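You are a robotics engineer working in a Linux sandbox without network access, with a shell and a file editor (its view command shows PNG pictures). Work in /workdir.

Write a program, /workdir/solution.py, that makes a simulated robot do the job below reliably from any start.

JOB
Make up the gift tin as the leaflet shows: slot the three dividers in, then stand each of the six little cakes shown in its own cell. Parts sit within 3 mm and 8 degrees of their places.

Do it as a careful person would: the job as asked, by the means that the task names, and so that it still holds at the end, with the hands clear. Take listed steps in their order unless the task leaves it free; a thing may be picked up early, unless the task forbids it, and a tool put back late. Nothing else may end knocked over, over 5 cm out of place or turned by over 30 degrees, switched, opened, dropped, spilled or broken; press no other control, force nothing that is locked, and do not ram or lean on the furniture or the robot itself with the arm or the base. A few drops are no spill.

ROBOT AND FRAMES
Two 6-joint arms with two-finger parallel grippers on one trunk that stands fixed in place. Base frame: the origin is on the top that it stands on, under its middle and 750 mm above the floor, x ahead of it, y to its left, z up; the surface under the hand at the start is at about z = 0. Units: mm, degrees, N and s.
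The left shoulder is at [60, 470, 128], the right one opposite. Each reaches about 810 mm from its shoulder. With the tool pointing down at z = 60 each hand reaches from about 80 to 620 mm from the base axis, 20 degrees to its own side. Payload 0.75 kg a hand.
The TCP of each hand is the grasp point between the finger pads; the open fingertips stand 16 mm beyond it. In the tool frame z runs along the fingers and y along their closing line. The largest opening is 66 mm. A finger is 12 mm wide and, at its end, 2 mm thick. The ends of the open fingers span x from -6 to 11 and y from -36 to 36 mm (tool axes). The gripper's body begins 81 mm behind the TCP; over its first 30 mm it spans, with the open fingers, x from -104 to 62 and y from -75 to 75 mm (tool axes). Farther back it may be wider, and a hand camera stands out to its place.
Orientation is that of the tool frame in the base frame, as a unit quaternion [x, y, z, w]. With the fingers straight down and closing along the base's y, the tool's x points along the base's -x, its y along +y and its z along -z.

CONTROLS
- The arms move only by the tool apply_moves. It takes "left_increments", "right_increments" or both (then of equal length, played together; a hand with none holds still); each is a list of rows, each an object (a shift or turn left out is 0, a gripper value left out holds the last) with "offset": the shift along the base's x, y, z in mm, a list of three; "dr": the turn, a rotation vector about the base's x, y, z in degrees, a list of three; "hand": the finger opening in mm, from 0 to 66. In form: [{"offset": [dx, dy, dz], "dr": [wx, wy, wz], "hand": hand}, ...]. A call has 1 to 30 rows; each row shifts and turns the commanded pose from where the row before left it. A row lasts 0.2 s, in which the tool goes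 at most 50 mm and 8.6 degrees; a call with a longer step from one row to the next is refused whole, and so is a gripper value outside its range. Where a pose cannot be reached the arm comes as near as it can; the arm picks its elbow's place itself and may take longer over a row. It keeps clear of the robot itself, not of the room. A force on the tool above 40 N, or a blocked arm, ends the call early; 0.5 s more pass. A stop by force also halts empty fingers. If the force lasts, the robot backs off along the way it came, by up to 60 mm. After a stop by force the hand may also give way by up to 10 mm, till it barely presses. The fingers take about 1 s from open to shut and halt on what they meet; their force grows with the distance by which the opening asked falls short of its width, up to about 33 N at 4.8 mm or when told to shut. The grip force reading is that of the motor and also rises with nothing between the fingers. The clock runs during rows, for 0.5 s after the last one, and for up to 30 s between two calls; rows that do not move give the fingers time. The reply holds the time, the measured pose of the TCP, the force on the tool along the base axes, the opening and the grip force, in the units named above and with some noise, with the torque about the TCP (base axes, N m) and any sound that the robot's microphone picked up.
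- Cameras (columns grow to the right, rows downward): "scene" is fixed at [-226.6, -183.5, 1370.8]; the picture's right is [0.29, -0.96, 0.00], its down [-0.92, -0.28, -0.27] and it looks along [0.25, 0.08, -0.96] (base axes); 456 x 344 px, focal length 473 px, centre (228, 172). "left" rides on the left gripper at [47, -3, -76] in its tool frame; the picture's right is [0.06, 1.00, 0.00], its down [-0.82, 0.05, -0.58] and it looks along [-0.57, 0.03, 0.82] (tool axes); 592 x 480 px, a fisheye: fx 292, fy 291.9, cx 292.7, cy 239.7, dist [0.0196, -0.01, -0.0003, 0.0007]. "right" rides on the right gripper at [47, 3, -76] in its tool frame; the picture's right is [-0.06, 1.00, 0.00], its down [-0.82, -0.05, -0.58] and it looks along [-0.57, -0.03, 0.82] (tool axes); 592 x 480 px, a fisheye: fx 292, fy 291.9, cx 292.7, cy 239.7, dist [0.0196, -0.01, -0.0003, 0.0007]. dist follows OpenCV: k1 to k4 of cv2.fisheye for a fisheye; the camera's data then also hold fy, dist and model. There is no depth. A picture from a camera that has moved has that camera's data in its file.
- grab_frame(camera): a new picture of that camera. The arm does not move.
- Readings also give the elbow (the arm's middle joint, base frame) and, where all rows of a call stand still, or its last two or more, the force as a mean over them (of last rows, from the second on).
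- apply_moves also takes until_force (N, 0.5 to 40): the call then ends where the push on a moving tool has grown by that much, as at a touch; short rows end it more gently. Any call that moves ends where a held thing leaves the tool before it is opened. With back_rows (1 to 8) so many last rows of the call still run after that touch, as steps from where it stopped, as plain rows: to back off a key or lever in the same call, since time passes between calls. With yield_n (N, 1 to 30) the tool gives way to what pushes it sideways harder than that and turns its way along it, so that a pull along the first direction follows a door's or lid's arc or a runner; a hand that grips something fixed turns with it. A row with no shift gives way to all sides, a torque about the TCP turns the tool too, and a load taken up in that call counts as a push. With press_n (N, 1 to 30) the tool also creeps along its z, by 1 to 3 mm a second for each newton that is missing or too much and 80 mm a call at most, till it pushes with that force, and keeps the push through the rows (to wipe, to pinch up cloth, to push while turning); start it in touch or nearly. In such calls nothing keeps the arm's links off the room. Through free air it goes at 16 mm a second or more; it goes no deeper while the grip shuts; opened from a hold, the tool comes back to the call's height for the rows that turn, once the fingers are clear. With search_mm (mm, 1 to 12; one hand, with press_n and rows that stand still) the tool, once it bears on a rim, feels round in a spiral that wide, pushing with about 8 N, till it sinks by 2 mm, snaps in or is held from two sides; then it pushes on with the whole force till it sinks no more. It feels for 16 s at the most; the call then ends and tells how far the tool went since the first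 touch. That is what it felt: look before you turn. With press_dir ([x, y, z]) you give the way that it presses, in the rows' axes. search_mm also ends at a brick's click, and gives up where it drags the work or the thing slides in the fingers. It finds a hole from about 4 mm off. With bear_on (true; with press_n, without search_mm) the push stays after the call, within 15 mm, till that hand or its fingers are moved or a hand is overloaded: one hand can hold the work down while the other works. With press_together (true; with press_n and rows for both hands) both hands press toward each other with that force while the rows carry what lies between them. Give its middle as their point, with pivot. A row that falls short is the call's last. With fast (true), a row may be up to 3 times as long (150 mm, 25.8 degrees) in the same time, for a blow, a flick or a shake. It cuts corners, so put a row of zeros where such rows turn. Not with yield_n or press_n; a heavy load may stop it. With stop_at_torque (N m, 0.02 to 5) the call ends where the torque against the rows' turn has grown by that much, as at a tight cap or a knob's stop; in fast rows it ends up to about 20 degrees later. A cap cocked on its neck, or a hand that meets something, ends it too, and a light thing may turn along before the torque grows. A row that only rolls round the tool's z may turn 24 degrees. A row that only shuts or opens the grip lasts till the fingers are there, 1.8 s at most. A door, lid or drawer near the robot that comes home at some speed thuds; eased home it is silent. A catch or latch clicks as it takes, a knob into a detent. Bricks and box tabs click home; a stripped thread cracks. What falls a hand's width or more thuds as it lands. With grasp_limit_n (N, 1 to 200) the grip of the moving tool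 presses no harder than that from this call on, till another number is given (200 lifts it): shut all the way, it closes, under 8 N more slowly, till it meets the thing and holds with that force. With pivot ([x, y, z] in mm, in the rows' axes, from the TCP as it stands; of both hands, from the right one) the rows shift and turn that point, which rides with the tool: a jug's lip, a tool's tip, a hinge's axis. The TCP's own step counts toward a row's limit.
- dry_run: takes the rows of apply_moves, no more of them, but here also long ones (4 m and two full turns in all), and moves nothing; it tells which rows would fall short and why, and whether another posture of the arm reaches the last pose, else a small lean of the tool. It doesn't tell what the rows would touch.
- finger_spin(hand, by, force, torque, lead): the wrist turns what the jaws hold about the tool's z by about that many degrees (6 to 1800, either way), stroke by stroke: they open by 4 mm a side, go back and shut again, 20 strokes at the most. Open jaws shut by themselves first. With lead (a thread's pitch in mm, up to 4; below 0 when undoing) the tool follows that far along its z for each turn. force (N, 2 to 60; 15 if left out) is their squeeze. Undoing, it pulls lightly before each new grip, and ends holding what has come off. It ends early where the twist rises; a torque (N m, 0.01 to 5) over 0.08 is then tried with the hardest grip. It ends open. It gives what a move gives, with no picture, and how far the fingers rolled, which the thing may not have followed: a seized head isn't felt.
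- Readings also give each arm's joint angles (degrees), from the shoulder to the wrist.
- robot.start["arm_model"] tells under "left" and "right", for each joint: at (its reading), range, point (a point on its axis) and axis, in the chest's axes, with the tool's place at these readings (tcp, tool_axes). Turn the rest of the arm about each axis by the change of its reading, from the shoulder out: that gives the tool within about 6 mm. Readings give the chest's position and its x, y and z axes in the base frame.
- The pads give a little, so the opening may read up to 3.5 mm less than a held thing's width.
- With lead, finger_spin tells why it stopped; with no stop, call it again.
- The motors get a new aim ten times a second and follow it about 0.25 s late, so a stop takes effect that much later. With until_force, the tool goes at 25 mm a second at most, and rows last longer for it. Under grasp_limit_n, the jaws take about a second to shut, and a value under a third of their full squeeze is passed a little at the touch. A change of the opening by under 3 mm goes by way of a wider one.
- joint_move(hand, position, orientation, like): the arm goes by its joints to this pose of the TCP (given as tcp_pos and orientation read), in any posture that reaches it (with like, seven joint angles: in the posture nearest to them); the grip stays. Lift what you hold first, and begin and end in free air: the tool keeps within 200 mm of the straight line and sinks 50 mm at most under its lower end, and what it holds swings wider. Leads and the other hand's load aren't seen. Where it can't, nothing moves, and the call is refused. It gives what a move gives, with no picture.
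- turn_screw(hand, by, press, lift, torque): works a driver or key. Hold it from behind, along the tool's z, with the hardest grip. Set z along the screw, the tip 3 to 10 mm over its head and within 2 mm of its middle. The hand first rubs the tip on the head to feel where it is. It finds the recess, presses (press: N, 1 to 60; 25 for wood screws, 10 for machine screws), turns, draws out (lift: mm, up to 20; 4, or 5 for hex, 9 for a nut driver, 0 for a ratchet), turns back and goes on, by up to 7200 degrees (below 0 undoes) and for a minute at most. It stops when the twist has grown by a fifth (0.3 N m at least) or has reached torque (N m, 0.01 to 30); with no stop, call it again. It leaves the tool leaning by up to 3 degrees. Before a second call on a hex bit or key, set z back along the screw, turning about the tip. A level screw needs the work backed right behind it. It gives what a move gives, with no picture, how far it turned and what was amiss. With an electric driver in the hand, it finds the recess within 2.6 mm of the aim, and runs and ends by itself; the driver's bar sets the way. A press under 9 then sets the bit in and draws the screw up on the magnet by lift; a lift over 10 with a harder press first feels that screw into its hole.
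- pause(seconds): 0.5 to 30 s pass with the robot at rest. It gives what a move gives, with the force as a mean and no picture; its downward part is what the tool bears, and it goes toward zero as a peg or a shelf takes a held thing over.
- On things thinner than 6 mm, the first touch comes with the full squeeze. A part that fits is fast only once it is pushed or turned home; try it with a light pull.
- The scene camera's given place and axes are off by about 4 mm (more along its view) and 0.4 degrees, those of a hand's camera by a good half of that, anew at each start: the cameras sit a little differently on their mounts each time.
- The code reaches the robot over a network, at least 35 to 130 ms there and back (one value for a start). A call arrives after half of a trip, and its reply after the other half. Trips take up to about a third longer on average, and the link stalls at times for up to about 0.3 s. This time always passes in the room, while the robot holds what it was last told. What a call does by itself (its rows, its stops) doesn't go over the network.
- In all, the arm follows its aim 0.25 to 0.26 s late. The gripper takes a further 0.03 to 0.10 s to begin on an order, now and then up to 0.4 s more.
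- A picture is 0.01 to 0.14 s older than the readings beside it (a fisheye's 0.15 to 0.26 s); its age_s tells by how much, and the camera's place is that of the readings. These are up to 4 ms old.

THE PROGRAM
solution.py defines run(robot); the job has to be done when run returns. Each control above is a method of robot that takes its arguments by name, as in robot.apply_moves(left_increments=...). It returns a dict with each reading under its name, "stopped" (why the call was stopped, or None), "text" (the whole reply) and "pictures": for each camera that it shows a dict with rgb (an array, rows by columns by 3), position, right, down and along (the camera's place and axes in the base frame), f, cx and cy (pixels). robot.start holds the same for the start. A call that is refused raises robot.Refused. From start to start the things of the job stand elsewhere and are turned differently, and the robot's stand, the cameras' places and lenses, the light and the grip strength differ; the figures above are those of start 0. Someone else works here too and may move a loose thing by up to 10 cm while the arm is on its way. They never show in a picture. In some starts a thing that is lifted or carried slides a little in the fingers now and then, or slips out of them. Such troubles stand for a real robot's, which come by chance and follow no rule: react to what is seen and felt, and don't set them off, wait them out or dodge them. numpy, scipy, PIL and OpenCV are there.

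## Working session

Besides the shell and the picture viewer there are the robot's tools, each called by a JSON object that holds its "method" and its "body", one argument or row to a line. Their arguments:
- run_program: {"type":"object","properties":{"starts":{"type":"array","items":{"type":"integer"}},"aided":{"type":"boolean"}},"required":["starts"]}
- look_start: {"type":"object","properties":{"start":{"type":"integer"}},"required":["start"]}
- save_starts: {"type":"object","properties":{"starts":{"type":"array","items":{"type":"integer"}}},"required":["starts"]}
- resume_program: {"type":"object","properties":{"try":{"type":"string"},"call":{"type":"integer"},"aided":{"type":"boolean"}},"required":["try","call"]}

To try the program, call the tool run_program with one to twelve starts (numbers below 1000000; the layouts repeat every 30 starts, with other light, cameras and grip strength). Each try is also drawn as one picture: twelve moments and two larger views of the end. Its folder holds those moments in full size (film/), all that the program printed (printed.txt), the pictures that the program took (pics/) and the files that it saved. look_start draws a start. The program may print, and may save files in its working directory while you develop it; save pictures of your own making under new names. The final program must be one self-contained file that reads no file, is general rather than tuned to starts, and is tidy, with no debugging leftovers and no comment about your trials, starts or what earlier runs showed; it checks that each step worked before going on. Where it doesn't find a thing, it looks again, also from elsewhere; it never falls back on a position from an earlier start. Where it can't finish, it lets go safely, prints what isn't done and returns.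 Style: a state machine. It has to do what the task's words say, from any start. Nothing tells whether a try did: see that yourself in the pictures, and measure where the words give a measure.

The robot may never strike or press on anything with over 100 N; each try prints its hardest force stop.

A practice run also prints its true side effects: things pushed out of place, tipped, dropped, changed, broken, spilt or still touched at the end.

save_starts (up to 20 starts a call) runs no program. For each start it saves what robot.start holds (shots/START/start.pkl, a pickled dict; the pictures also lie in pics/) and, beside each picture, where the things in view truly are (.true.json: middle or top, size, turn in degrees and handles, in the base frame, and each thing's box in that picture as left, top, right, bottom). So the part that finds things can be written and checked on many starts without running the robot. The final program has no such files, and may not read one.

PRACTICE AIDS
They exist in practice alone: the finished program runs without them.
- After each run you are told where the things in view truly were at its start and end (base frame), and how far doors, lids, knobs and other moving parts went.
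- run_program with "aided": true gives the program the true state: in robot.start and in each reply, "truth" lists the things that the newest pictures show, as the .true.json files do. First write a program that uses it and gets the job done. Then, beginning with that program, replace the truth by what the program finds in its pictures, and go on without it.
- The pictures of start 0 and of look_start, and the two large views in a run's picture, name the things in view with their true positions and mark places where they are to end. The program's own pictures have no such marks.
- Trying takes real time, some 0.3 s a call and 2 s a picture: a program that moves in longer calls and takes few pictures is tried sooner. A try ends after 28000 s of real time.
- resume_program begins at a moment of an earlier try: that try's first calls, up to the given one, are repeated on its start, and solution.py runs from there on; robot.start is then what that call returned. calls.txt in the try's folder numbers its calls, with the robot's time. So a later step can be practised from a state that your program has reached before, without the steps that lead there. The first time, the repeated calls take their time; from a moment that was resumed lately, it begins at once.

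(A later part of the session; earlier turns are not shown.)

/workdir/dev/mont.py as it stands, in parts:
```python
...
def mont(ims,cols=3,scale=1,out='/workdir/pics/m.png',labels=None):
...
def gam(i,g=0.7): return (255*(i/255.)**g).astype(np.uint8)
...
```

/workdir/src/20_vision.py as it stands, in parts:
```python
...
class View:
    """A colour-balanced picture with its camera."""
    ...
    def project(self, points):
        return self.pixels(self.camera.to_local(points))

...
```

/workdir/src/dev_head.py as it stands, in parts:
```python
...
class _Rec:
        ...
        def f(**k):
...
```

```bash
cd /workdir && cat tab.txt | head -150; ls runs/006_start21 runs/006_start21/pics | head -100; cat dev/mont.py
```

```text
== 0 [351.7, 34.3, 219.4] [358.4, -398.9, 255.5] [-226.6 -183.5 1370.8] 472.6 [60.0, 470.0, 0.0]
     apric(262,-190,24 y72) blue(190,-45,9 y-90) choco(35,-137,18 y28 TILT72) cocon(188,-253,25 y-17) TIN(190,-45,22 y-90) LEAF(451,-47,133 y-95) green(262,-256,23 y81) lemon(262,-322,24 y90) long(190,120,21 y-180) pink(91,-248,24 y2) purpl(118,-190,23 y90) raspb(194,-193,24 y165) short(190,170,21 y-180) short(190,220,21 y-180)
== 1 [342.8, 80.5, 216.6] [292.0, -200.2, 278.0] [-120.3  248.6  954.2] 351.6 [60.0, 470.0, 0.0]
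     apric(262,-140,24 y72) blue(190,5,9 y-90) choco(63,-169,25 y-105) cocon(190,-272,25 y99) TIN(190,5,22 y-90) LEAF(453,59,133 y-92) green(262,-206,23 y81) lemon(262,-272,24 y90) long(190,170,21 y-180) pink(204,-203,24 y-56) purpl(118,-140,23 y90) raspb(84,-67,24 y-94) short(190,220,21 y-180) short(190,270,21 y-180)
== 2 [320.4, 150.2, 277.3] [324.8, -136.2, 240.9] [-104.5 -110.7 1288.5] 472.6 [60.0, 470.0, 0.0]
     apric(362,-140,24 y72) blue(290,5,9 y-90) choco(304,-183,25 y12) cocon(395,-26,25 y-5) TIN(290,5,22 y-90) LEAF(570,-23,133 y-92) green(193,-3,23 y158) lemon(362,-272,24 y90) long(290,170,21 y-180) pink(92,-85,16 y102) purpl(218,-140,23 y90) raspb(274,-124,24 y-92) short(290,220,21 y-180) short(290,270,21 y-180)
== 3 [333.5, 114.7, 216.9] [318.8, -148.8, 218.1] [ -85.7  -57.9 1010.6] 383.7 [60.0, 470.0, 0.0]
     apric(262,-140,24 y72) blue(190,5,9 y-90) choco(89,-211,25 y-179) cocon(24,-83,16 y94 TILT102) TIN(190,5,22 y-90) LEAF(454,96,133 y-95) green(199,-204,23 y-114) lemon(262,-272,24 y90) long(190,170,21 y-180) pink(118,-272,24 y108) purpl(118,-140,23 y90) raspb(-60,-75,16 y60) short(190,220,21 y-180) short(190,270,21 y-180)
== 4 [286.8, 16.5, 216.5] [436.1, -389.0, 219.1] [-199.3 -495.3  881.4] 472.6 [60.0, 470.0, 0.0]
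     apric(262,-140,24 y72) blue(190,5,9 y-90) choco(110,-210,25 y-159) cocon(190,-272,25 y99) TIN(190,5,22 y-90) LEAF(469,59,133 y-88) green(301,-198,23 y0) lemon(262,-272,24 y90) long(190,170,21 y-180) pink(182,-200,24 y-161) purpl(118,-140,23 y90) raspb(28,-146,14 y31 TILT108) short(190,220,21 y-180) short(190,270,21 y-180)
== 5 [310.8, 168.1, 241.7] [335.4, -105.7, 239.1] [-186.9 -493.6  723.1] 440.1 [60.0, 470.0, 0.0]
     apric(262,-140,24 y72) blue(190,5,9 y-90) choco(295,29,25 y20) cocon(190,-272,25 y99) TIN(190,5,22 y-90) LEAF(457,64,133 y-87) green(262,-206,23 y81) lemon(204,-200,24 y-158) long(190,170,21 y-180) pink(293,-46,24 y119) purpl(118,-140,23 y90) raspb(69,-104,24 y87) short(190,220,21 y-180) short(190,270,21 y-180)
== 6 [375.8, 297.6, 241.7] [350.0, -36.6, 215.7] [ -59.1 -368.1  804. ] 419.1 [60.0, 470.0, 0.0]
     apric(362,-140,24 y72) blue(290,5,9 y-90) choco(196,-20,25 y95) cocon(181,-79,25 y-82) TIN(290,5,22 y-90) LEAF(545,69,133 y-88) green(399,-76,23 y172) lemon(389,-11,24 y143) long(290,170,21 y-180) pink(283,-197,24 y111) purpl(218,-140,23 y90) raspb(107,-136,16 y-75) short(290,220,21 y-180) short(290,270,21 y-180)
== 7 [348.0, 54.7, 216.1] [362.6, -205.7, 218.1] [ 25.5 209.6 976.3] 410.1 [60.0, 470.0, 0.0]
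     apric(412,-190,24 y72) blue(340,-45,9 y-90) choco(340,-190,25 y81) cocon(340,-322,25 y99) TIN(340,-45,22 y-90) LEAF(600,-71,133 y-91) green(195,-125,19 y-140 TILT20) lemon(87,-114,16 y8) long(340,120,21 y-180) pink(268,-322,24 y108) purpl(268,-190,23 y90) raspb(307,-250,24 y56) short(340,170,21 y-180) short(340,220,21 y-180)
       {'name': 'door lever', 'centre': [676.0, 711.0, 271.0], 'handles': [[598.0, 742.0, 272.0]], 'moves': 'turns', 'axis': [-1.0, 0.0, 0.0], 'pivot': [656.0, 672.0, 270.0], 'now': -0.0, 'shut_open': [0.0, 40.0]}
       {'name': 'door lever', 'centre': [676.0, 711.0, 271.0], 'handles': [[598.0, 742.0, 272.0]], 'moves': 'turns', 'axis': [-1.0, 0.0, 0.0], 'pivot': [656.0, 672.0, 270.0], 'now': -0.0, 'shut_open': [0.0, 40.0], 'box': [453, 436, 473, 456]}
       {'name': 'door lever', 'centre': [676.0, 711.0, 271.0], 'handles': [[598.0, 742.0, 272.0]], 'moves': 'turns', 'axis': [-1.0, 0.0, 0.0], 'pivot': [656.0, 672.0, 270.0], 'now': -0.0, 'shut_open': [0.0, 40.0]}
== 8 [395.7, 470.2, 260.3] [310.7, -449.5, 268.1] [-269.  -453.5  959. ] 411.6 [60.0, 470.0, 0.0]
     apric(312,-240,24 y72) blue(240,-95,9 y-90) choco(79,-195,16 y91 TILT99) cocon(240,-372,25 y99) TIN(240,-95,22 y-90) LEAF(500,-87,133 y-93) green(347,-303,23 y175) lemon(312,-372,24 y90) long(240,70,21 y-180) pink(221,-280,24 y102) purpl(168,-240,23 y90) raspb(96,-307,20 y47 TILT21) short(240,120,21 y-180) short(240,170,21 y-180)
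== 9 [331.3, 120.4, 217.9] [327.4, -129.1, 217.8] [ -86.9 -195.8  977.7] 396.2 [60.0, 470.0, 0.0]
     apric(262,-140,24 y72) blue(190,5,9 y-90) choco(44,-99,20 y-61 TILT19) cocon(173,-125,25 y-138) TIN(190,5,22 y-90) LEAF(456,-19,133 y-91) green(276,-196,23 y107) lemon(262,-272,24 y90) long(190,170,21 y-180) pink(-45,-163,16 y149) purpl(118,-140,23 y90) raspb(207,-200,24 y82) short(190,220,21 y-180) short(190,270,21 y-180)
== 10 [315.8, 159.6, 242.5] [341.1, -85.8, 217.1] [-114.3  203.4  942. ] 352.9 [60.0, 470.0, 0.0]
     apric(262,-140,24 y72) blue(190,5,9 y-90) choco(111,133,25 y85) cocon(195,-196,25 y-58) TIN(190,5,22 y-90) LEAF(441,43,133 y-89) green(14,-91,15 y0) lemon(262,-272,24 y90) long(190,170,21 y-180) pink(118,-272,24 y108) purpl(118,-140,23 y90) raspb(118,-206,24 y99) short(190,220,21 y-180) short(190,270,21 y-180)
== 11 [286.3, 37.1, 261.8] [386.2, -349.8, 219.6] [  78.4 -239.3  930.5] 428.5 [60.0, 470.0, 0.0]
     apric(362,-240,24 y72) blue(290,-95,9 y-90) choco(361,-302,25 y150) cocon(288,-305,25 y-143) TIN(290,-95,22 y-90) LEAF(545,-94,133 y-87) green(126,-288,17 y65 TILT94) lemon(395,-126,24 y138) long(290,70,21 y-180) pink(109,-110,16 y-157) purpl(218,-240,23 y90) raspb(218,-306,24 y99) short(290,120,21 y-180) short(290,170,21 y-180)
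       {'name': 'door lever', 'centre': [726.0, 711.0, 271.0], 'handles': [[648.0, 742.0, 272.0]], 'moves': 'turns', 'axis': [-1.0, 0.0, 0.0], 'pivot': [706.0, 672.0, 270.0], 'now': -0.0, 'shut_open': [0.0, 40.0]}
       {'name': 'door lever', 'centre': [726.0, 711.0, 271.0], 'handles': [[648.0, 742.0, 272.0]], 'moves': 'turns', 'axis': [-1.0, 0.0, 0.0], 'pivot': [706.0, 672.0, 270.0], 'now': -0.0, 'shut_open': [0.0, 40.0], 'box': [440, 448, 461, 473]}
       {'name': 'door lever', 'centre': [726.0, 711.0, 271.0], 'handles': [[648.0, 742.0, 272.0]], 'moves': 'turns', 'axis': [-1.0, 0.0, 0.0], 'pivot': [706.0, 672.0, 270.0], 'now': -0.0, 'shut_open': [0.0, 40.0]}
== 12 [395.7, 468.9, 245.7] [303.0, -421.3, 252.2] [  31.6  -92.3 1128.8] 277.3 [60.0, 470.0, 0.0]
     apric(362,-240,24 y72) blue(290,-95,9 y-90) choco(105,-237,17 y-12) cocon(290,-372,25 y99) TIN(290,-95,22 y-90) LEAF(569,-149,133 y-91) green(261,-290,23 y102) lemon(331,-309,24 y71) long(290,70,21 y-180) pink(218,-372,24 y108) purpl(218,-240,23 y90) raspb(166,-189,24 y-156) short(290,120,21 y-180) short(290,170,21 y-180)
== 13 [342.1, 88.0, 246.4] [310.8, -280.6, 272.9] [  36.     2.3 1006.1] 402.7 [60.0, 470.0, 0.0]
     apric(412,-190,24 y72) blue(340,-45,9 y-90) choco(124,-205,17 y111) cocon(340,-322,25 y99) TIN(340,-45,22 y-90) LEAF(598,-63,133 y-88) green(412,-256,23 y81) lemon(349,-223,24 y-148) long(340,120,21 y-180) pink(226,-132,24 y-64) purpl(268,-190,23 y90) raspb(441,-61,24 y3) short(340,170,21 y-180) short(340,220,21 y-180)
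== 14 [351.7, 31.7, 218.9] [395.2, -468.6, 220.0] [-127.7 -194.5 1077.3] 420.2 [60.0, 470.0, 0.0]
     apric(262,-140,24 y72) blue(190,5,9 y-90) choco(65,-195,25 y177) cocon(190,-272,25 y99) TIN(190,5,22 y-90) LEAF(467,67,133 y-91) green(286,-32,23 y-105) lemon(262,-272,24 y90) long(190,170,21 y-180) pink(25,-68,16 y-131 TILT99) purpl(118,-140,23 y90) raspb(199,-188,24 y128) short(190,220,21 y-180) short(190,270,21 y-180)
== 15 [286.9, 15.1, 216.4] [269.7, -230.2, 335.4] [-123.8   62.   996.1] 472.6 [60.0, 470.0, 0.0]
     apric(412,-190,24 y72) blue(340,-45,9 y-90) choco(75,-129,17 y-60) cocon(340,-322,25 y99) TIN(340,-45,22 y-90) LEAF(603,-59,133 y-95) green(412,-256,23 y81) lemon(412,-322,24 y90) long(340,120,21 y-180) pink(194,-69,16 y7) purpl(268,-190,23 y90) raspb(346,-215,24 y3) short(340,170,21 y-180) short(340,220,21 y-180)
== 16 [318.8, 152.0, 218.4] [326.1, -131.3, 217.8] [-155.4  -31.   970.8] 453.7 [60.0, 470.0, 0.0]
     apric(262,-140,24 y72) blue(190,5,9 y-90) choco(92,34,25 y172) cocon(190,-272,25 y99) TIN(190,5,22 y-90) LEAF(441,44,133 y-92) green(211,-210,23 y9) lemon(262,-272,24 y90) long(190,170,21 y-180) pink(76,-198,24 y152) purpl(118,-140,23 y90) raspb(-54,-110,16 y107) short(190,220,21 y-180) short(190,270,21 y-180)
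== 17 [328.7, 129.6, 241.7] [360.8, -209.5, 218.6] [ -76.5 -201.5  981.6] 408.9 [60.0, 470.0, 0.0]
     apric(362,-140,24 y72) blue(290,5,9 y-90) choco(161,-112,25 y42) cocon(287,-122,25 y-68) TIN(290,5,22 y-90) LEAF(556,110,133 y-88) green(394,-2,23 y142) lemon(362,-272,24 y90) long(290,170,21 y-180) pink(302,-187,24 y-68) purpl(218,-140,23 y90) raspb(389,55,24 y-89) short(290,220,21 y-180) short(290,270,21 y-180)
== 18 [336.7, 106.1, 217.5] [364.3, -202.7, 218.2] [-39.4 154.2 991.1] 472.1 [60.0, 470.0, 0.0]
     apric(412,-190,24 y72) blue(340,-45,9 y-90) choco(238,-11,25 y-7) cocon(147,-74,17 y-43) TIN(340,-45,22 y-90) LEAF(605,30,133 y-88) green(447,-91,23 y86) lemon(113,-219,16 y-9) long(340,120,21 y-180) pink(326,-233,24 y1) purpl(268,-190,23 y90) raspb(244,-258,24 y76) short(340,170,21 y-180) short(340,220,21 y-180)
== 19 [335.7, 107.9, 217.9] [310.8, -167.8, 250.9] [  10.8  -59.  1035. ] 374.3 [60.0, 470.0, 0.0]
     apric(412,-190,24 y72) blue(340,-45,9 y-90) choco(392,-253,25 y36) cocon(328,-246,25 y-123) TIN(340,-45,22 y-90) LEAF(585,92,133 y-89) green(444,-93,23 y-109) lemon(147,-13,16 y120) long(340,120,21 y-180) pink(80,-135,16 y1) purpl(268,-190,23 y90) raspb(268,-256,24 y99) short(340,170,21 y-180) short(340,220,21 y-180)
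== 20 [347.7, 56.0, 216.0] [424.2, -336.1, 218.7] [  62.1 -213.6  991.2] 328.8 [60.0, 470.0, 0.0]
     apric(412,-190,24 y72) blue(340,-45,9 y-90) choco(195,-250,20 y-36 TILT20) cocon(340,-322,25 y99) TIN(340,-45,22 y-90) LEAF(613,5,133 y-92) green(402,-256,23 y58) lemon(173,-131,16 y-87 TILT98) long(340,120,21 y-180) pink(447,-117,24 y-16) purpl(268,-190,23 y90) raspb(342,-240,24 y-49) short(340,170,21 y-180) short(340,220,21 y-180)
== 21 [324.0, 140.6, 218.2] [363.6, -204.5, 218.5] [ 86.5  99.2 980.8] 339.9 [60.0, 470.0, 0.0]
     apric(362,-140,24 y72) blue(290,5,9 y-90) choco(290,-140,25 y81) cocon(311,-202,25 y8) TIN(290,5,22 y-90) LEAF(556,35,133 y-95) green(362,-206,23 y81) lemon(362,-272,24 y90) long(290,170,21 y-180) pink(128,-4,16 y126) purpl(218,-140,23 y90) raspb(149,-169,20 y-96 TILT26) short(290,220,21 y-180) short(290,270,21 y-180)
== 22 [347.4, 58.2, 216.7] [274.8, -223.4, 303.8] [-26.4 183.4 950. ] 395.4 [60.0, 470.0, 0.0]
     apric(312,-240,24 y72) blue(240,-95,9 y-90) choco(231,-283,25 y96) cocon(342,-146,25 y144) TIN(240,-95,22 y-90) LEAF(509,-55,133 y-92) green(312,-306,23 y81) lemon(97,-184,20 y115 TILT22) long(240,70,21 y-180) pink(168,-372,24 y108) purpl(168,-240,23 y90) raspb(95,-273,20 y156 TILT20) short(240,120,21 y-180) short(240,170,21 y-180)
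== 23 [323.0, 143.1, 217.9] [276.2, -80.8, 257.3] [-193.6 -153.7  947.8] 389.2 [60.0, 470.0, 0.0]
     apric(262,-140,24 y72) blue(190,5,9 y-90) choco(66,-86,25 y6) cocon(295,-19,25 y-18) TIN(190,5,22 y-90) LEAF(464,29,133 y-90) green(124,-192,23 y-179) lemon(262,-272,24 y90) long(190,170,21 y-180) pink(118,-272,24 y108) purpl(118,-140,23 y90) raspb(189,-208,24 y-87) short(190,220,21 y-180) short(190,270,21 y-180)
== 24 [334.3, 112.0, 217.3] [317.2, -153.2, 218.4] [ 34.5  31.7 990.1] 424.2 [60.0, 470.0, 0.0]
     apric(362,-140,24 y72) blue(290,5,9 y-90) choco(165,-99,25 y-113) cocon(290,-272,25 y99) TIN(290,5,22 y-90) LEAF(553,30,133 y-92) green(303,-128,23 y179) lemon(126,-192,16 y9 TILT102) long(290,170,21 y-180) pink(218,-272,24 y108) purpl(218,-140,23 y90) raspb(379,-198,24 y147) short(290,220,21 y-180) short(290,270,21 y-180)
== 25 [330.0, 127.1, 259.8] [311.5, -164.9, 268.8] [-153.8  102.7 1278.3] 472.6 [60.0, 470.0, 0.0]
     apric(412,-190,24 y72) blue(340,-45,9 y-90) choco(340,-190,25 y81) cocon(119,-29,17 y92) TIN(340,-45,22 y-90) LEAF(607,17,133 y-95) green(427,-246,23 y166) lemon(248,-118,24 y92) long(340,120,21 y-180) pink(268,-322,24 y108) purpl(268,-190,23 y90) raspb(194,-214,16 y149) short(340,170,21 y-180) short(340,220,21 y-180)
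== 26 [339.9, 93.0, 217.2] [326.0, -132.7, 251.2] [ 92.6 184.1 929.8] 393.3 [60.0, 470.0, 0.0]
     apric(412,-190,24 y72) blue(340,-45,9 y-90) choco(351,-193,25 y48) cocon(177,-158,16 y85 TILT104) TIN(340,-45,22 y-90) LEAF(594,10,133 y-91) green(382,-251,23 y-6) lemon(439,-103,24 y173) long(340,120,21 y-180) pink(268,-322,24 y108) purpl(268,-190,23 y90) raspb(226,-253,24 y134) short(340,170,21 y-180) short(340,220,21 y-180)
== 27 [347.2, 56.6, 216.5] [295.0, -297.1, 317.0] [ 23.5 115.8 953.1] 315.6 [60.0, 470.0, 0.0]
     apric(312,-190,24 y72) blue(240,-45,9 y-90) choco(240,-190,25 y81) cocon(260,-249,25 y96) TIN(240,-45,22 y-90) LEAF(504,-42,133 y-90) green(74,-51,15 y-85) lemon(312,-322,24 y90) long(240,120,21 y-180) pink(319,-248,24 y40) purpl(168,-190,23 y90) raspb(95,-249,19 y-143 TILT20) short(240,170,21 y-180) short(240,220,21 y-180)
== 28 [338.0, 101.0, 259.8] [290.7, -200.4, 290.0] [-527.5  829.7 1320. ] 472.6 [60.0, 470.0, 0.0]
     apric(412,-190,24 y72) blue(340,-45,9 y-90) choco(120,-43,17 y-73) cocon(344,-188,25 y93) TIN(340,-45,22 y-90) LEAF(599,-45,133 y-93) green(328,-254,23 y4) lemon(412,-322,24 y90) long(340,120,21 y-180) pink(196,-210,19 y-150 TILT21) purpl(268,-190,23 y90) raspb(392,-245,24 y-5) short(340,170,21 y-180) short(340,220,21 y-180)
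== 29 [285.7, 43.3, 269.6] [345.7, -234.5, 244.0] [ -96.3  -56.1 1008.6] 377.4 [60.0, 470.0, 0.0]
     apric(412,-190,24 y72) blue(340,-45,9 y-90) choco(128,-160,17 y-170) cocon(323,-257,25 y16) TIN(340,-45,22 y-90) LEAF(614,41,133 y-88) green(440,-87,23 y41) lemon(412,-322,24 y90) long(340,120,21 y-180) pink(153,-69,16 y30) purpl(268,-190,23 y90) raspb(249,-238,24 y-84) short(340,170,21 y-180) short(340,220,21 y-180)
== 30 [351.1, 37.6, 217.7] [310.0, -342.3, 306.9] [-17.8 162.2 992.4] 308.2 [60.0, 470.0, 0.0]
     apric(262,-190,24 y72) blue(190,-45,9 y-90) choco(36,-137,18 y28 TILT72) cocon(188,-253,25 y-17) TIN(190,-45,22 y-90) LEAF(451,-47,133 y-95) green(262,-256,23 y81) lemon(262,-322,24 y90) long(190,120,21 y-180) pink(91,-248,24 y2) purpl(118,-190,23 y90) raspb(194,-193,24 y165) short(190,170,21 y-180) short(190,220,21 y-180)
== 31 [343.7, 76.5, 216.2] [347.7, -231.7, 219.0] [-112.2  127.6  986.6] 368.5 [60.0, 470.0, 0.0]
     apric(262,-140,24 y72) blue(190,5,9 y-90) choco(63,-169,25 y-105) cocon(190,-272,25 y99) TIN(190,5,22 y-90) LEAF(453,59,133 y-92) green(262,-206,23 y81) lemon(262,-272,24 y90) long(190,170,21 y-180) pink(204,-203,24 y-56) purpl(118,-140,23 y90) raspb(84,-67,24 y-94) short(190,220,21 y-180) short(190,270,21 y-180)
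== 32 [337.7, 103.9, 253.7] [318.4, -151.6, 271.7] [-221.  -448.5  673. ] 465.1 [60.0, 470.0, 0.0]
     apric(362,-140,24 y72) blue(290,5,9 y-90) choco(304,-183,25 y12) cocon(395,-26,25 y-5) TIN(290,5,22 y-90) LEAF(570,-23,133 y-92) green(193,-3,23 y158) lemon(362,-272,24 y90) long(290,170,21 y-180) pink(92,-85,16 y102) purpl(218,-140,23 y90) raspb(274,-124,24 y-92) short(290,220,21 y-180) short(290,270,21 y-180)
== 33 [334.6, 110.5, 217.0] [358.3, -212.6, 219.0] [ -97.3  -59.6 1007.7] 400.0 [60.0, 470.0, 0.0]
     apric(262,-140,24 y72) blue(190,5,9 y-90) choco(89,-211,25 y-179) cocon(24,-83,16 y94 TILT102) TIN(190,5,22 y-90) LEAF(454,96,133 y-95) green(199,-204,23 y-114) lemon(262,-272,24 y90) long(190,170,21 y-180) pink(118,-272,24 y108) purpl(118,-140,23 y90) raspb(-60,-75,16 y60) short(190,220,21 y-180) short(190,270,21 y-180)
== 34 [281.6, 60.7, 272.4] [339.1, -244.4, 256.7] [-56.7   5.2 979.4] 440.7 [60.0, 470.0, 0.0]
     apric(262,-140,24 y72) blue(190,5,9 y-90) choco(110,-210,25 y-159) cocon(190,-272,25 y99) TIN(190,5,22 y-90) LEAF(469,60,133 y-88) green(301,-198,23 y0) lemon(262,-272,24 y90) long(190,170,21 y-180) pink(182,-200,24 y-161) purpl(118,-140,23 y90) raspb(28,-146,14 y31 TILT108) short(190,220,21 y-180) short(190,270,21 y-180)
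== 35 [369.1, 194.3, 217.6] [271.0, -98.4, 272.2] [-189.7  297.7 1240.7] 472.6 [60.0, 470.0, 0.0]
     apric(262,-140,24 y72) blue(190,5,9 y-90) choco(295,29,25 y20) cocon(190,-272,25 y99) TIN(190,5,22 y-90) LEAF(457,64,133 y-87) green(262,-206,23 y81) lemon(204,-200,24 y-158) long(190,170,21 y-180) pink(293,-46,24 y119) purpl(118,-140,23 y90) raspb(69,-104,24 y87) short(190,220,21 y-180) short(190,270,21 y-180)
== 36 [355.1, 220.2, 218.7] [346.7, -60.1, 241.9] [ 60.4 781.3 366.7] 471.9 [60.0, 470.0, 0.0]
     apric(362,-140,24 y72) blue(290,5,9 y-90) choco(196,-20,25 y95) cocon(181,-79,25 y-82) TIN(290,5,22 y-90) LEAF(545,70,133 y-88) green(399,-76,23 y172) lemon(389,-11,24 y143) long(290,170,21 y-180) pink(283,-197,24 y112) purpl(218,-140,23 y90) raspb(107,-136,16 y-75) short(290,220,21 y-180) short(290,270,21 y-180)
== 37 [341.8, 87.0, 216.3] [308.0, -172.2, 260.4] [  59.3  -90.6 1025.9] 329.3 [60.0, 470.0, 0.0]
     apric(412,-190,24 y72) blue(340,-45,9 y-90) choco(340,-190,25 y81) cocon(340,-322,25 y99) TIN(340,-45,22 y-90) LEAF(600,-71,133 y-91) green(195,-125,19 y-140 TILT20) lemon(87,-114,16 y8) long(340,120,21 y-180) pink(268,-322,24 y108) purpl(268,-190,23 y90) raspb(307,-250,24 y56) short(340,170,21 y-180) short(340,220,21 y-180)
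== 38 [288.2, -7.0, 215.8] [393.5, -428.0, 286.1] [ -14.6  -69.7 1038.2] 376.9 [60.0, 470.0, 0.0]
     apric(312,-240,24 y72) blue(240,-95,9 y-90) choco(79,-195,16 y91 TILT99) cocon(240,-372,25 y99) TIN(240,-95,22 y-90) LEAF(500,-87,133 y-93) green(347,-303,23 y175) lemon(312,-372,24 y90) long(240,70,21 y-180) pink(221,-280,24 y102) purpl(168,-240,23 y90) raspb(96,-307,20 y47 TILT21) short(240,120,21 y-180) short(240,170,21 y-180)
== 39 [338.4, 101.0, 258.2] [326.3, -132.6, 217.8] [-74.7 158.1 984.8] 355.9 [60.0, 470.0, 0.0]
     apric(262,-140,24 y72) blue(190,5,9 y-90) choco(44,-99,20 y-61 TILT19) cocon(173,-125,25 y-138) TIN(190,5,22 y-90) LEAF(456,-19,133 y-91) green(276,-196,23 y107) lemon(262,-272,24 y90) long(190,170,21 y-180) pink(-45,-163,16 y149) purpl(118,-140,23 y90) raspb(207,-200,24 y82) short(190,220,21 y-180) short(190,270,21 y-180)
runs/006_start21:
calls.pkl
calls.txt
film
film.png
pics
printed.txt
solution.py
trace.txt

runs/006_start21/pics:
000_left.json
000_left.png
000_right.json
000_right.png
000_scene.json
000_scene.png
002_left.json
002_left.png
004_right.json
004_right.png
007_right.json
007_right.png
009_right.json
009_right.png
011_left.json
011_left.png
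015_left.json
015_left.png
020_left.json
020_left.png
024_left.json
024_left.png
025_right.json
025_right.png
028_left.json
028_left.png
029_right.json
029_right.png
031_left.json
031_left.png
032_right.json
032_right.png
036_left.json
036_left.png
045_left.json
045_left.png
056_left.json
056_left.png
057_right.json
057_right.png
059_left.json
059_left.png
062_left.json
062_left.png
064_left.json
064_left.png
066_left.json
066_left.png
068_left.json
068_left.png
069_right.json
069_right.png
074_left.json
074_left.png
075_right.json
075_right.png
156_scene.json
156_scene.png
import sys,cv2,numpy as np,pickle
def mont(ims,cols=3,scale=1,out='/workdir/pics/m.png',labels=None):
    ims=[cv2.resize(i,None,fx=scale,fy=scale,interpolation=cv2.INTER_CUBIC if scale>1 else cv2.INTER_AREA) for i in ims]
    H=max(i.shape[0] for i in ims);W=max(i.shape[1] for i in ims)
    rows=(len(ims)+cols-1)//cols
    M=np.zeros((rows*H,min(cols,len(ims))*W,3),np.uint8)
    for k,i in enumerate(ims):
        i=np.ascontiguousarray(i)
        if labels: cv2.putText(i,str(labels[k]),(4,16),0,0.5,(0,255,255),1,cv2.LINE_AA)
        M[k//cols*H:k//cols*H+i.shape[0],k%cols*W:k%cols*W+i.shape[1]]=i
    cv2.imwrite(out,M)
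def gam(i,g=0.7): return (255*(i/255.)**g).astype(np.uint8)
if __name__=='__main__':
    L=pickle.load(open(sys.argv[1]+'/log.pkl','rb'))
    ids=[int(a) for a in sys.argv[2].split(',')]
    mont([gam(L[i]['pic']['rgb'][...,::-1],0.8) for i in ids],int(sys.argv[3]),float(sys.argv[4]),labels=[f"{i} {L[i]['tag']}" for i in ids])
```

View /workdir/start0/pics/000_scene.png

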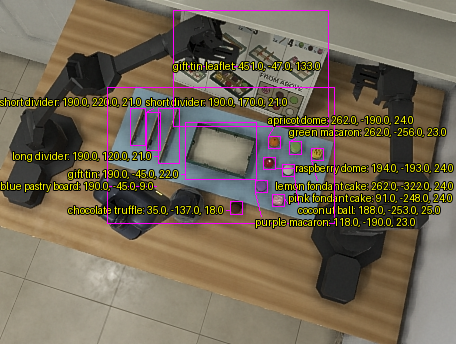

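```bash
cd /workdir && cat > dev/show.py <<'E'
import sys,cv2,glob
sys.path.insert(0,'/workdir/dev')
from mont import *
run=glob.glob('/workdir/runs/'+sys.argv[1]+'*')[0]
ids=sys.argv[2].split(',')
fs=[glob.glob(f'{run}/pics/{int(i):03d}_*.png')[0] for i in ids]
mont([gam(cv2.imread(f),0.8) for f in fs],int(sys.argv[3]),float(sys.argv[4]),labels=[f.split('/')[-1] for f in fs])
E
python dev/show.py 006 24,28,31,56,62,68 3 1; cat runs/006_start21/calls.txt | head -30
```

```text
1 2.2 s apply_moves
2 2.3 s grab_frame
3 4.4 s apply_moves
4 4.5 s grab_frame
5 8.1 s apply_moves
6 8.2 s grab_frame
7 9.8 s apply_moves
8 9.9 s grab_frame
9 12.2 s apply_moves
10 12.2 s grab_frame
11 13.9 s apply_moves
12 15.9 s apply_moves
13 16.0 s grab_frame
14 17.1 s apply_moves
15 18.1 s apply_moves
16 19.1 s apply_moves
17 19.2 s grab_frame
18 21.1 s apply_moves
19 22.1 s apply_moves
20 23.1 s apply_moves
21 23.2 s grab_frame
22 23.4 s grab_frame
23 24.9 s apply_moves
24 24.9 s grab_frame
25 25.1 s grab_frame
26 28.0 s apply_moves
27 28.1 s grab_frame
28 28.2 s grab_frame
29 30.8 s apply_moves
30 34.0 s apply_moves
```

View /workdir/pics/m.png

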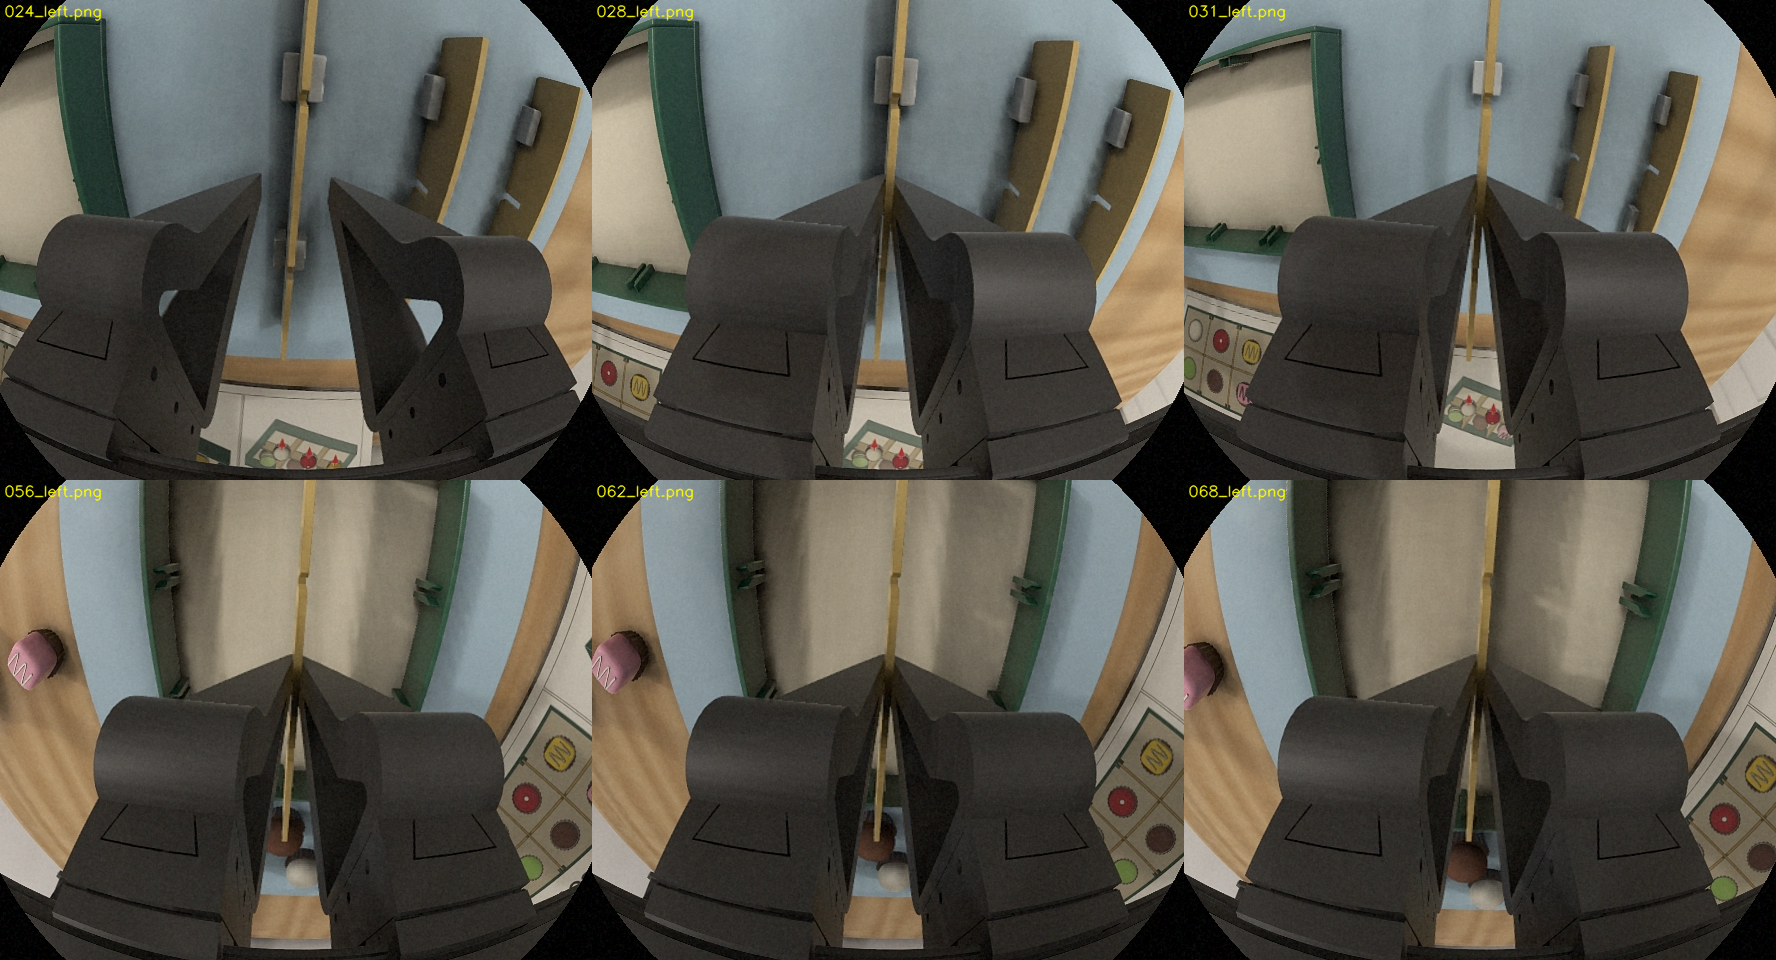

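```bash
cd /workdir && python dev/show.py 006 7,9,32,57,69,75 3 1
```

```text
(no output)
```

View /workdir/pics/m.png

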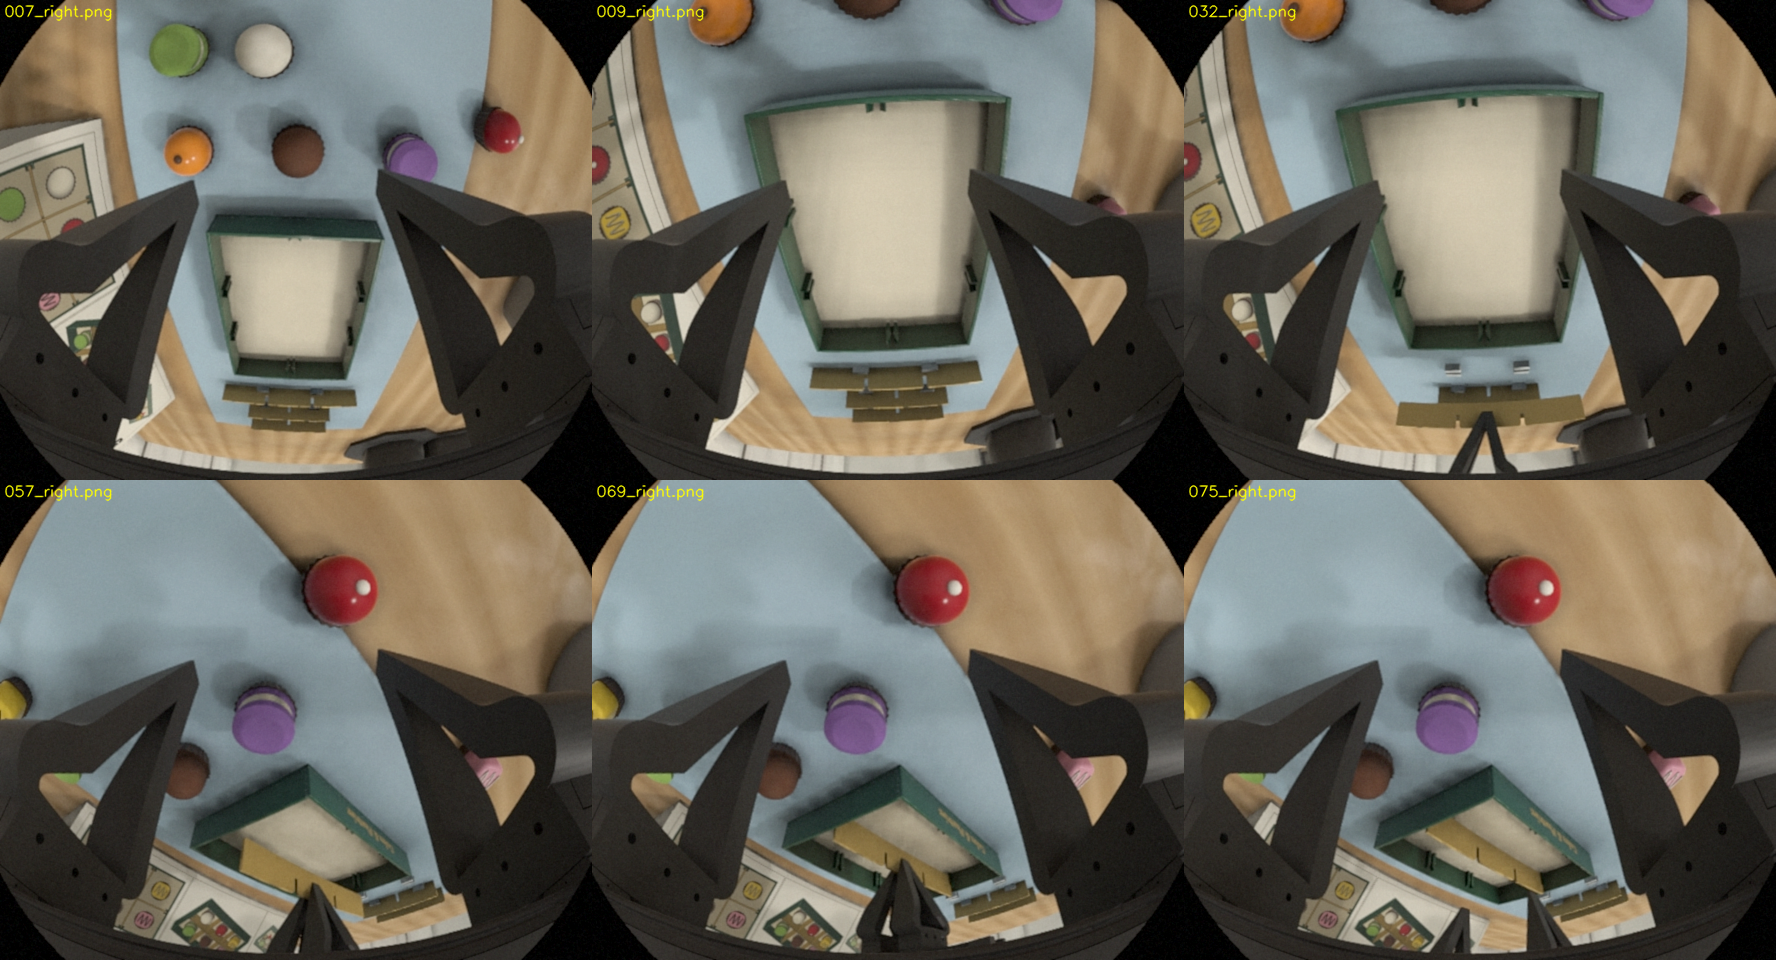

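```bash
cd /workdir && cat > dev/lib.py <<'E'
import glob,pickle,sys,json,time
sys.path.insert(0,'/workdir/dev')
from mont import mont,gam
for _f in sorted(glob.glob('/workdir/src/[1-9]*.py'))+['/workdir/src/dev_head.py']:
    exec(compile(open(_f).read(),_f,'exec'))
def shot(n): return pickle.load(open(f'/workdir/shots/{n}/start.pkl','rb'))
def shot_truth(n):
    T={}
    for f in glob.glob(f'/workdir/shots/{n}/pics/*.true.json'):
        d=json.load(open(f))
        for t in (d if isinstance(d,list) else d['things']):
            if 'size' in t: T[t['name']+(str(round(t['centre'][1])) if 'short' in t['name'] else '')]=t
    return T
def bgr(v,g=0.8): return gam(np.clip(v.rgb[...,::-1],0,255),g).copy()
def draw(im,px,col=(0,0,255),s=1,r=0):
    for p in np.asarray(px).reshape(-1,2):
        cv2.circle(im,tuple(np.round(((p+.5)*s-.5)*16).astype(int).tolist()),int(16*max(r,.6)),col,-1,cv2.LINE_AA,4)
def poly(im,px,col=(0,0,255),s=1,closed=True):
    cv2.polylines(im,[np.round(((np.asarray(px).reshape(-1,2)+.5)*s-.5)*16).astype(np.int32)],closed,col,1,cv2.LINE_AA,4)
def up(im,s): return cv2.resize(im,None,fx=s,fy=s,interpolation=cv2.INTER_CUBIC)
E
cat > dev/a.py <<'E'
from lib import *
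ims=[]
for n in (36,32,5,28,4,6):
    v=View(shot(n)['pictures']['scene']);im=up(bgr(v,.6),1.5)
    for z in range(0,700,50):
        draw(im,v.project(np.array([[0,0,z]])),(0,0,255) if z%100 else (0,255,255),1.5,1.5)
    ims.append(im)
mont(ims,3,1)
E
cd dev && python a.py
```

```text
(no output)
```

View /workdir/pics/m.png

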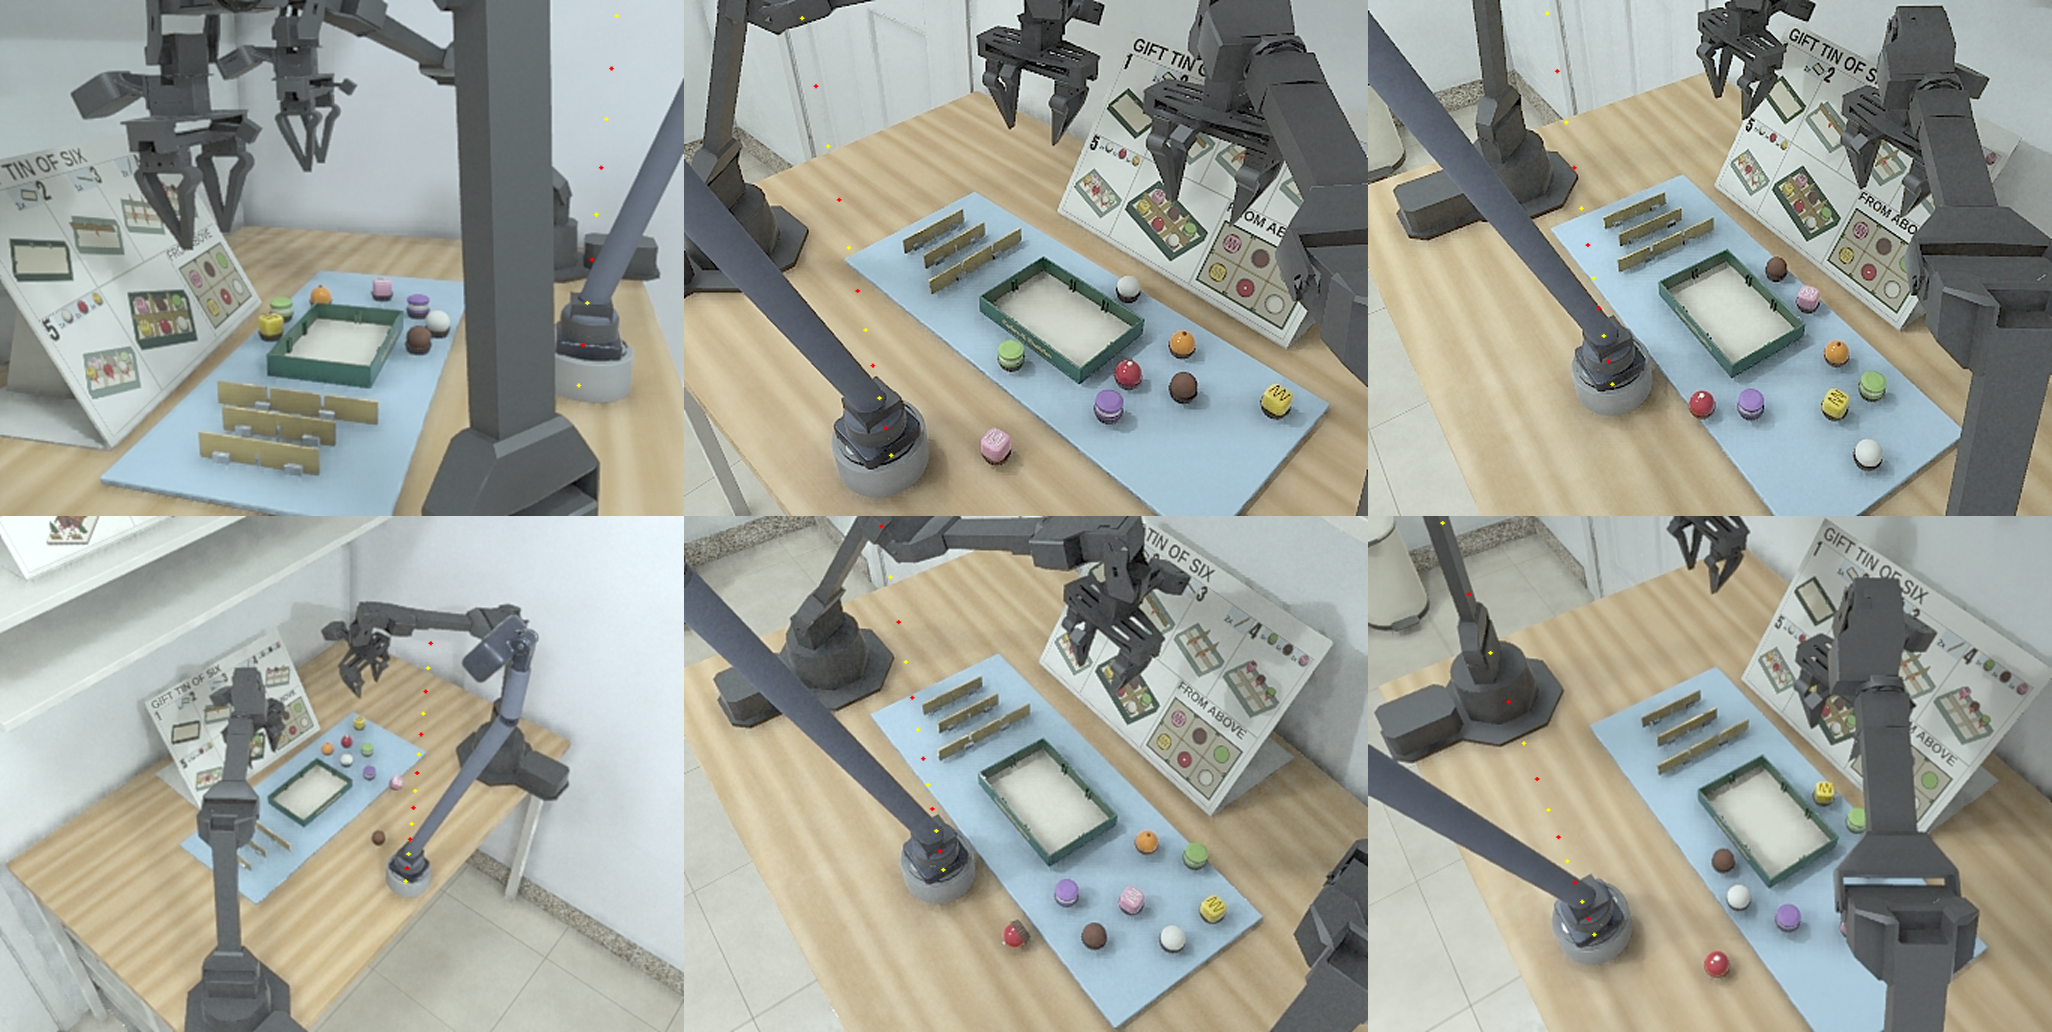

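```bash
cd /workdir/dev && cat > a.py <<'E'
from lib import *
ims=[]
a=np.radians(np.arange(0,360,15));C=np.c_[np.cos(a),np.sin(a),0*a]
for n in range(40):
    v=View(shot(n)['pictures']['scene']);s=2;im=up(bgr(v,.6),s)
    for r,z in ((46,0),(46,40)):
        poly(im,v.project(C*r+(-8,0,z)),(0,255,255),s)
    poly(im,v.project(np.array([[-8,0,90],[-8-.42*400,0,490]])),(0,0,255),s)
    c=(v.project(np.array([-20,0,100.]))*s).astype(int)
    im=cv2.copyMakeBorder(im,200,200,200,200,0)[c[1]+200-120:c[1]+200+120,c[0]+200-120:c[0]+200+120]
    ims.append(im)
mont(ims,8,1,labels=list(range(40)))
E
python a.py
```

```text
(no output)
```

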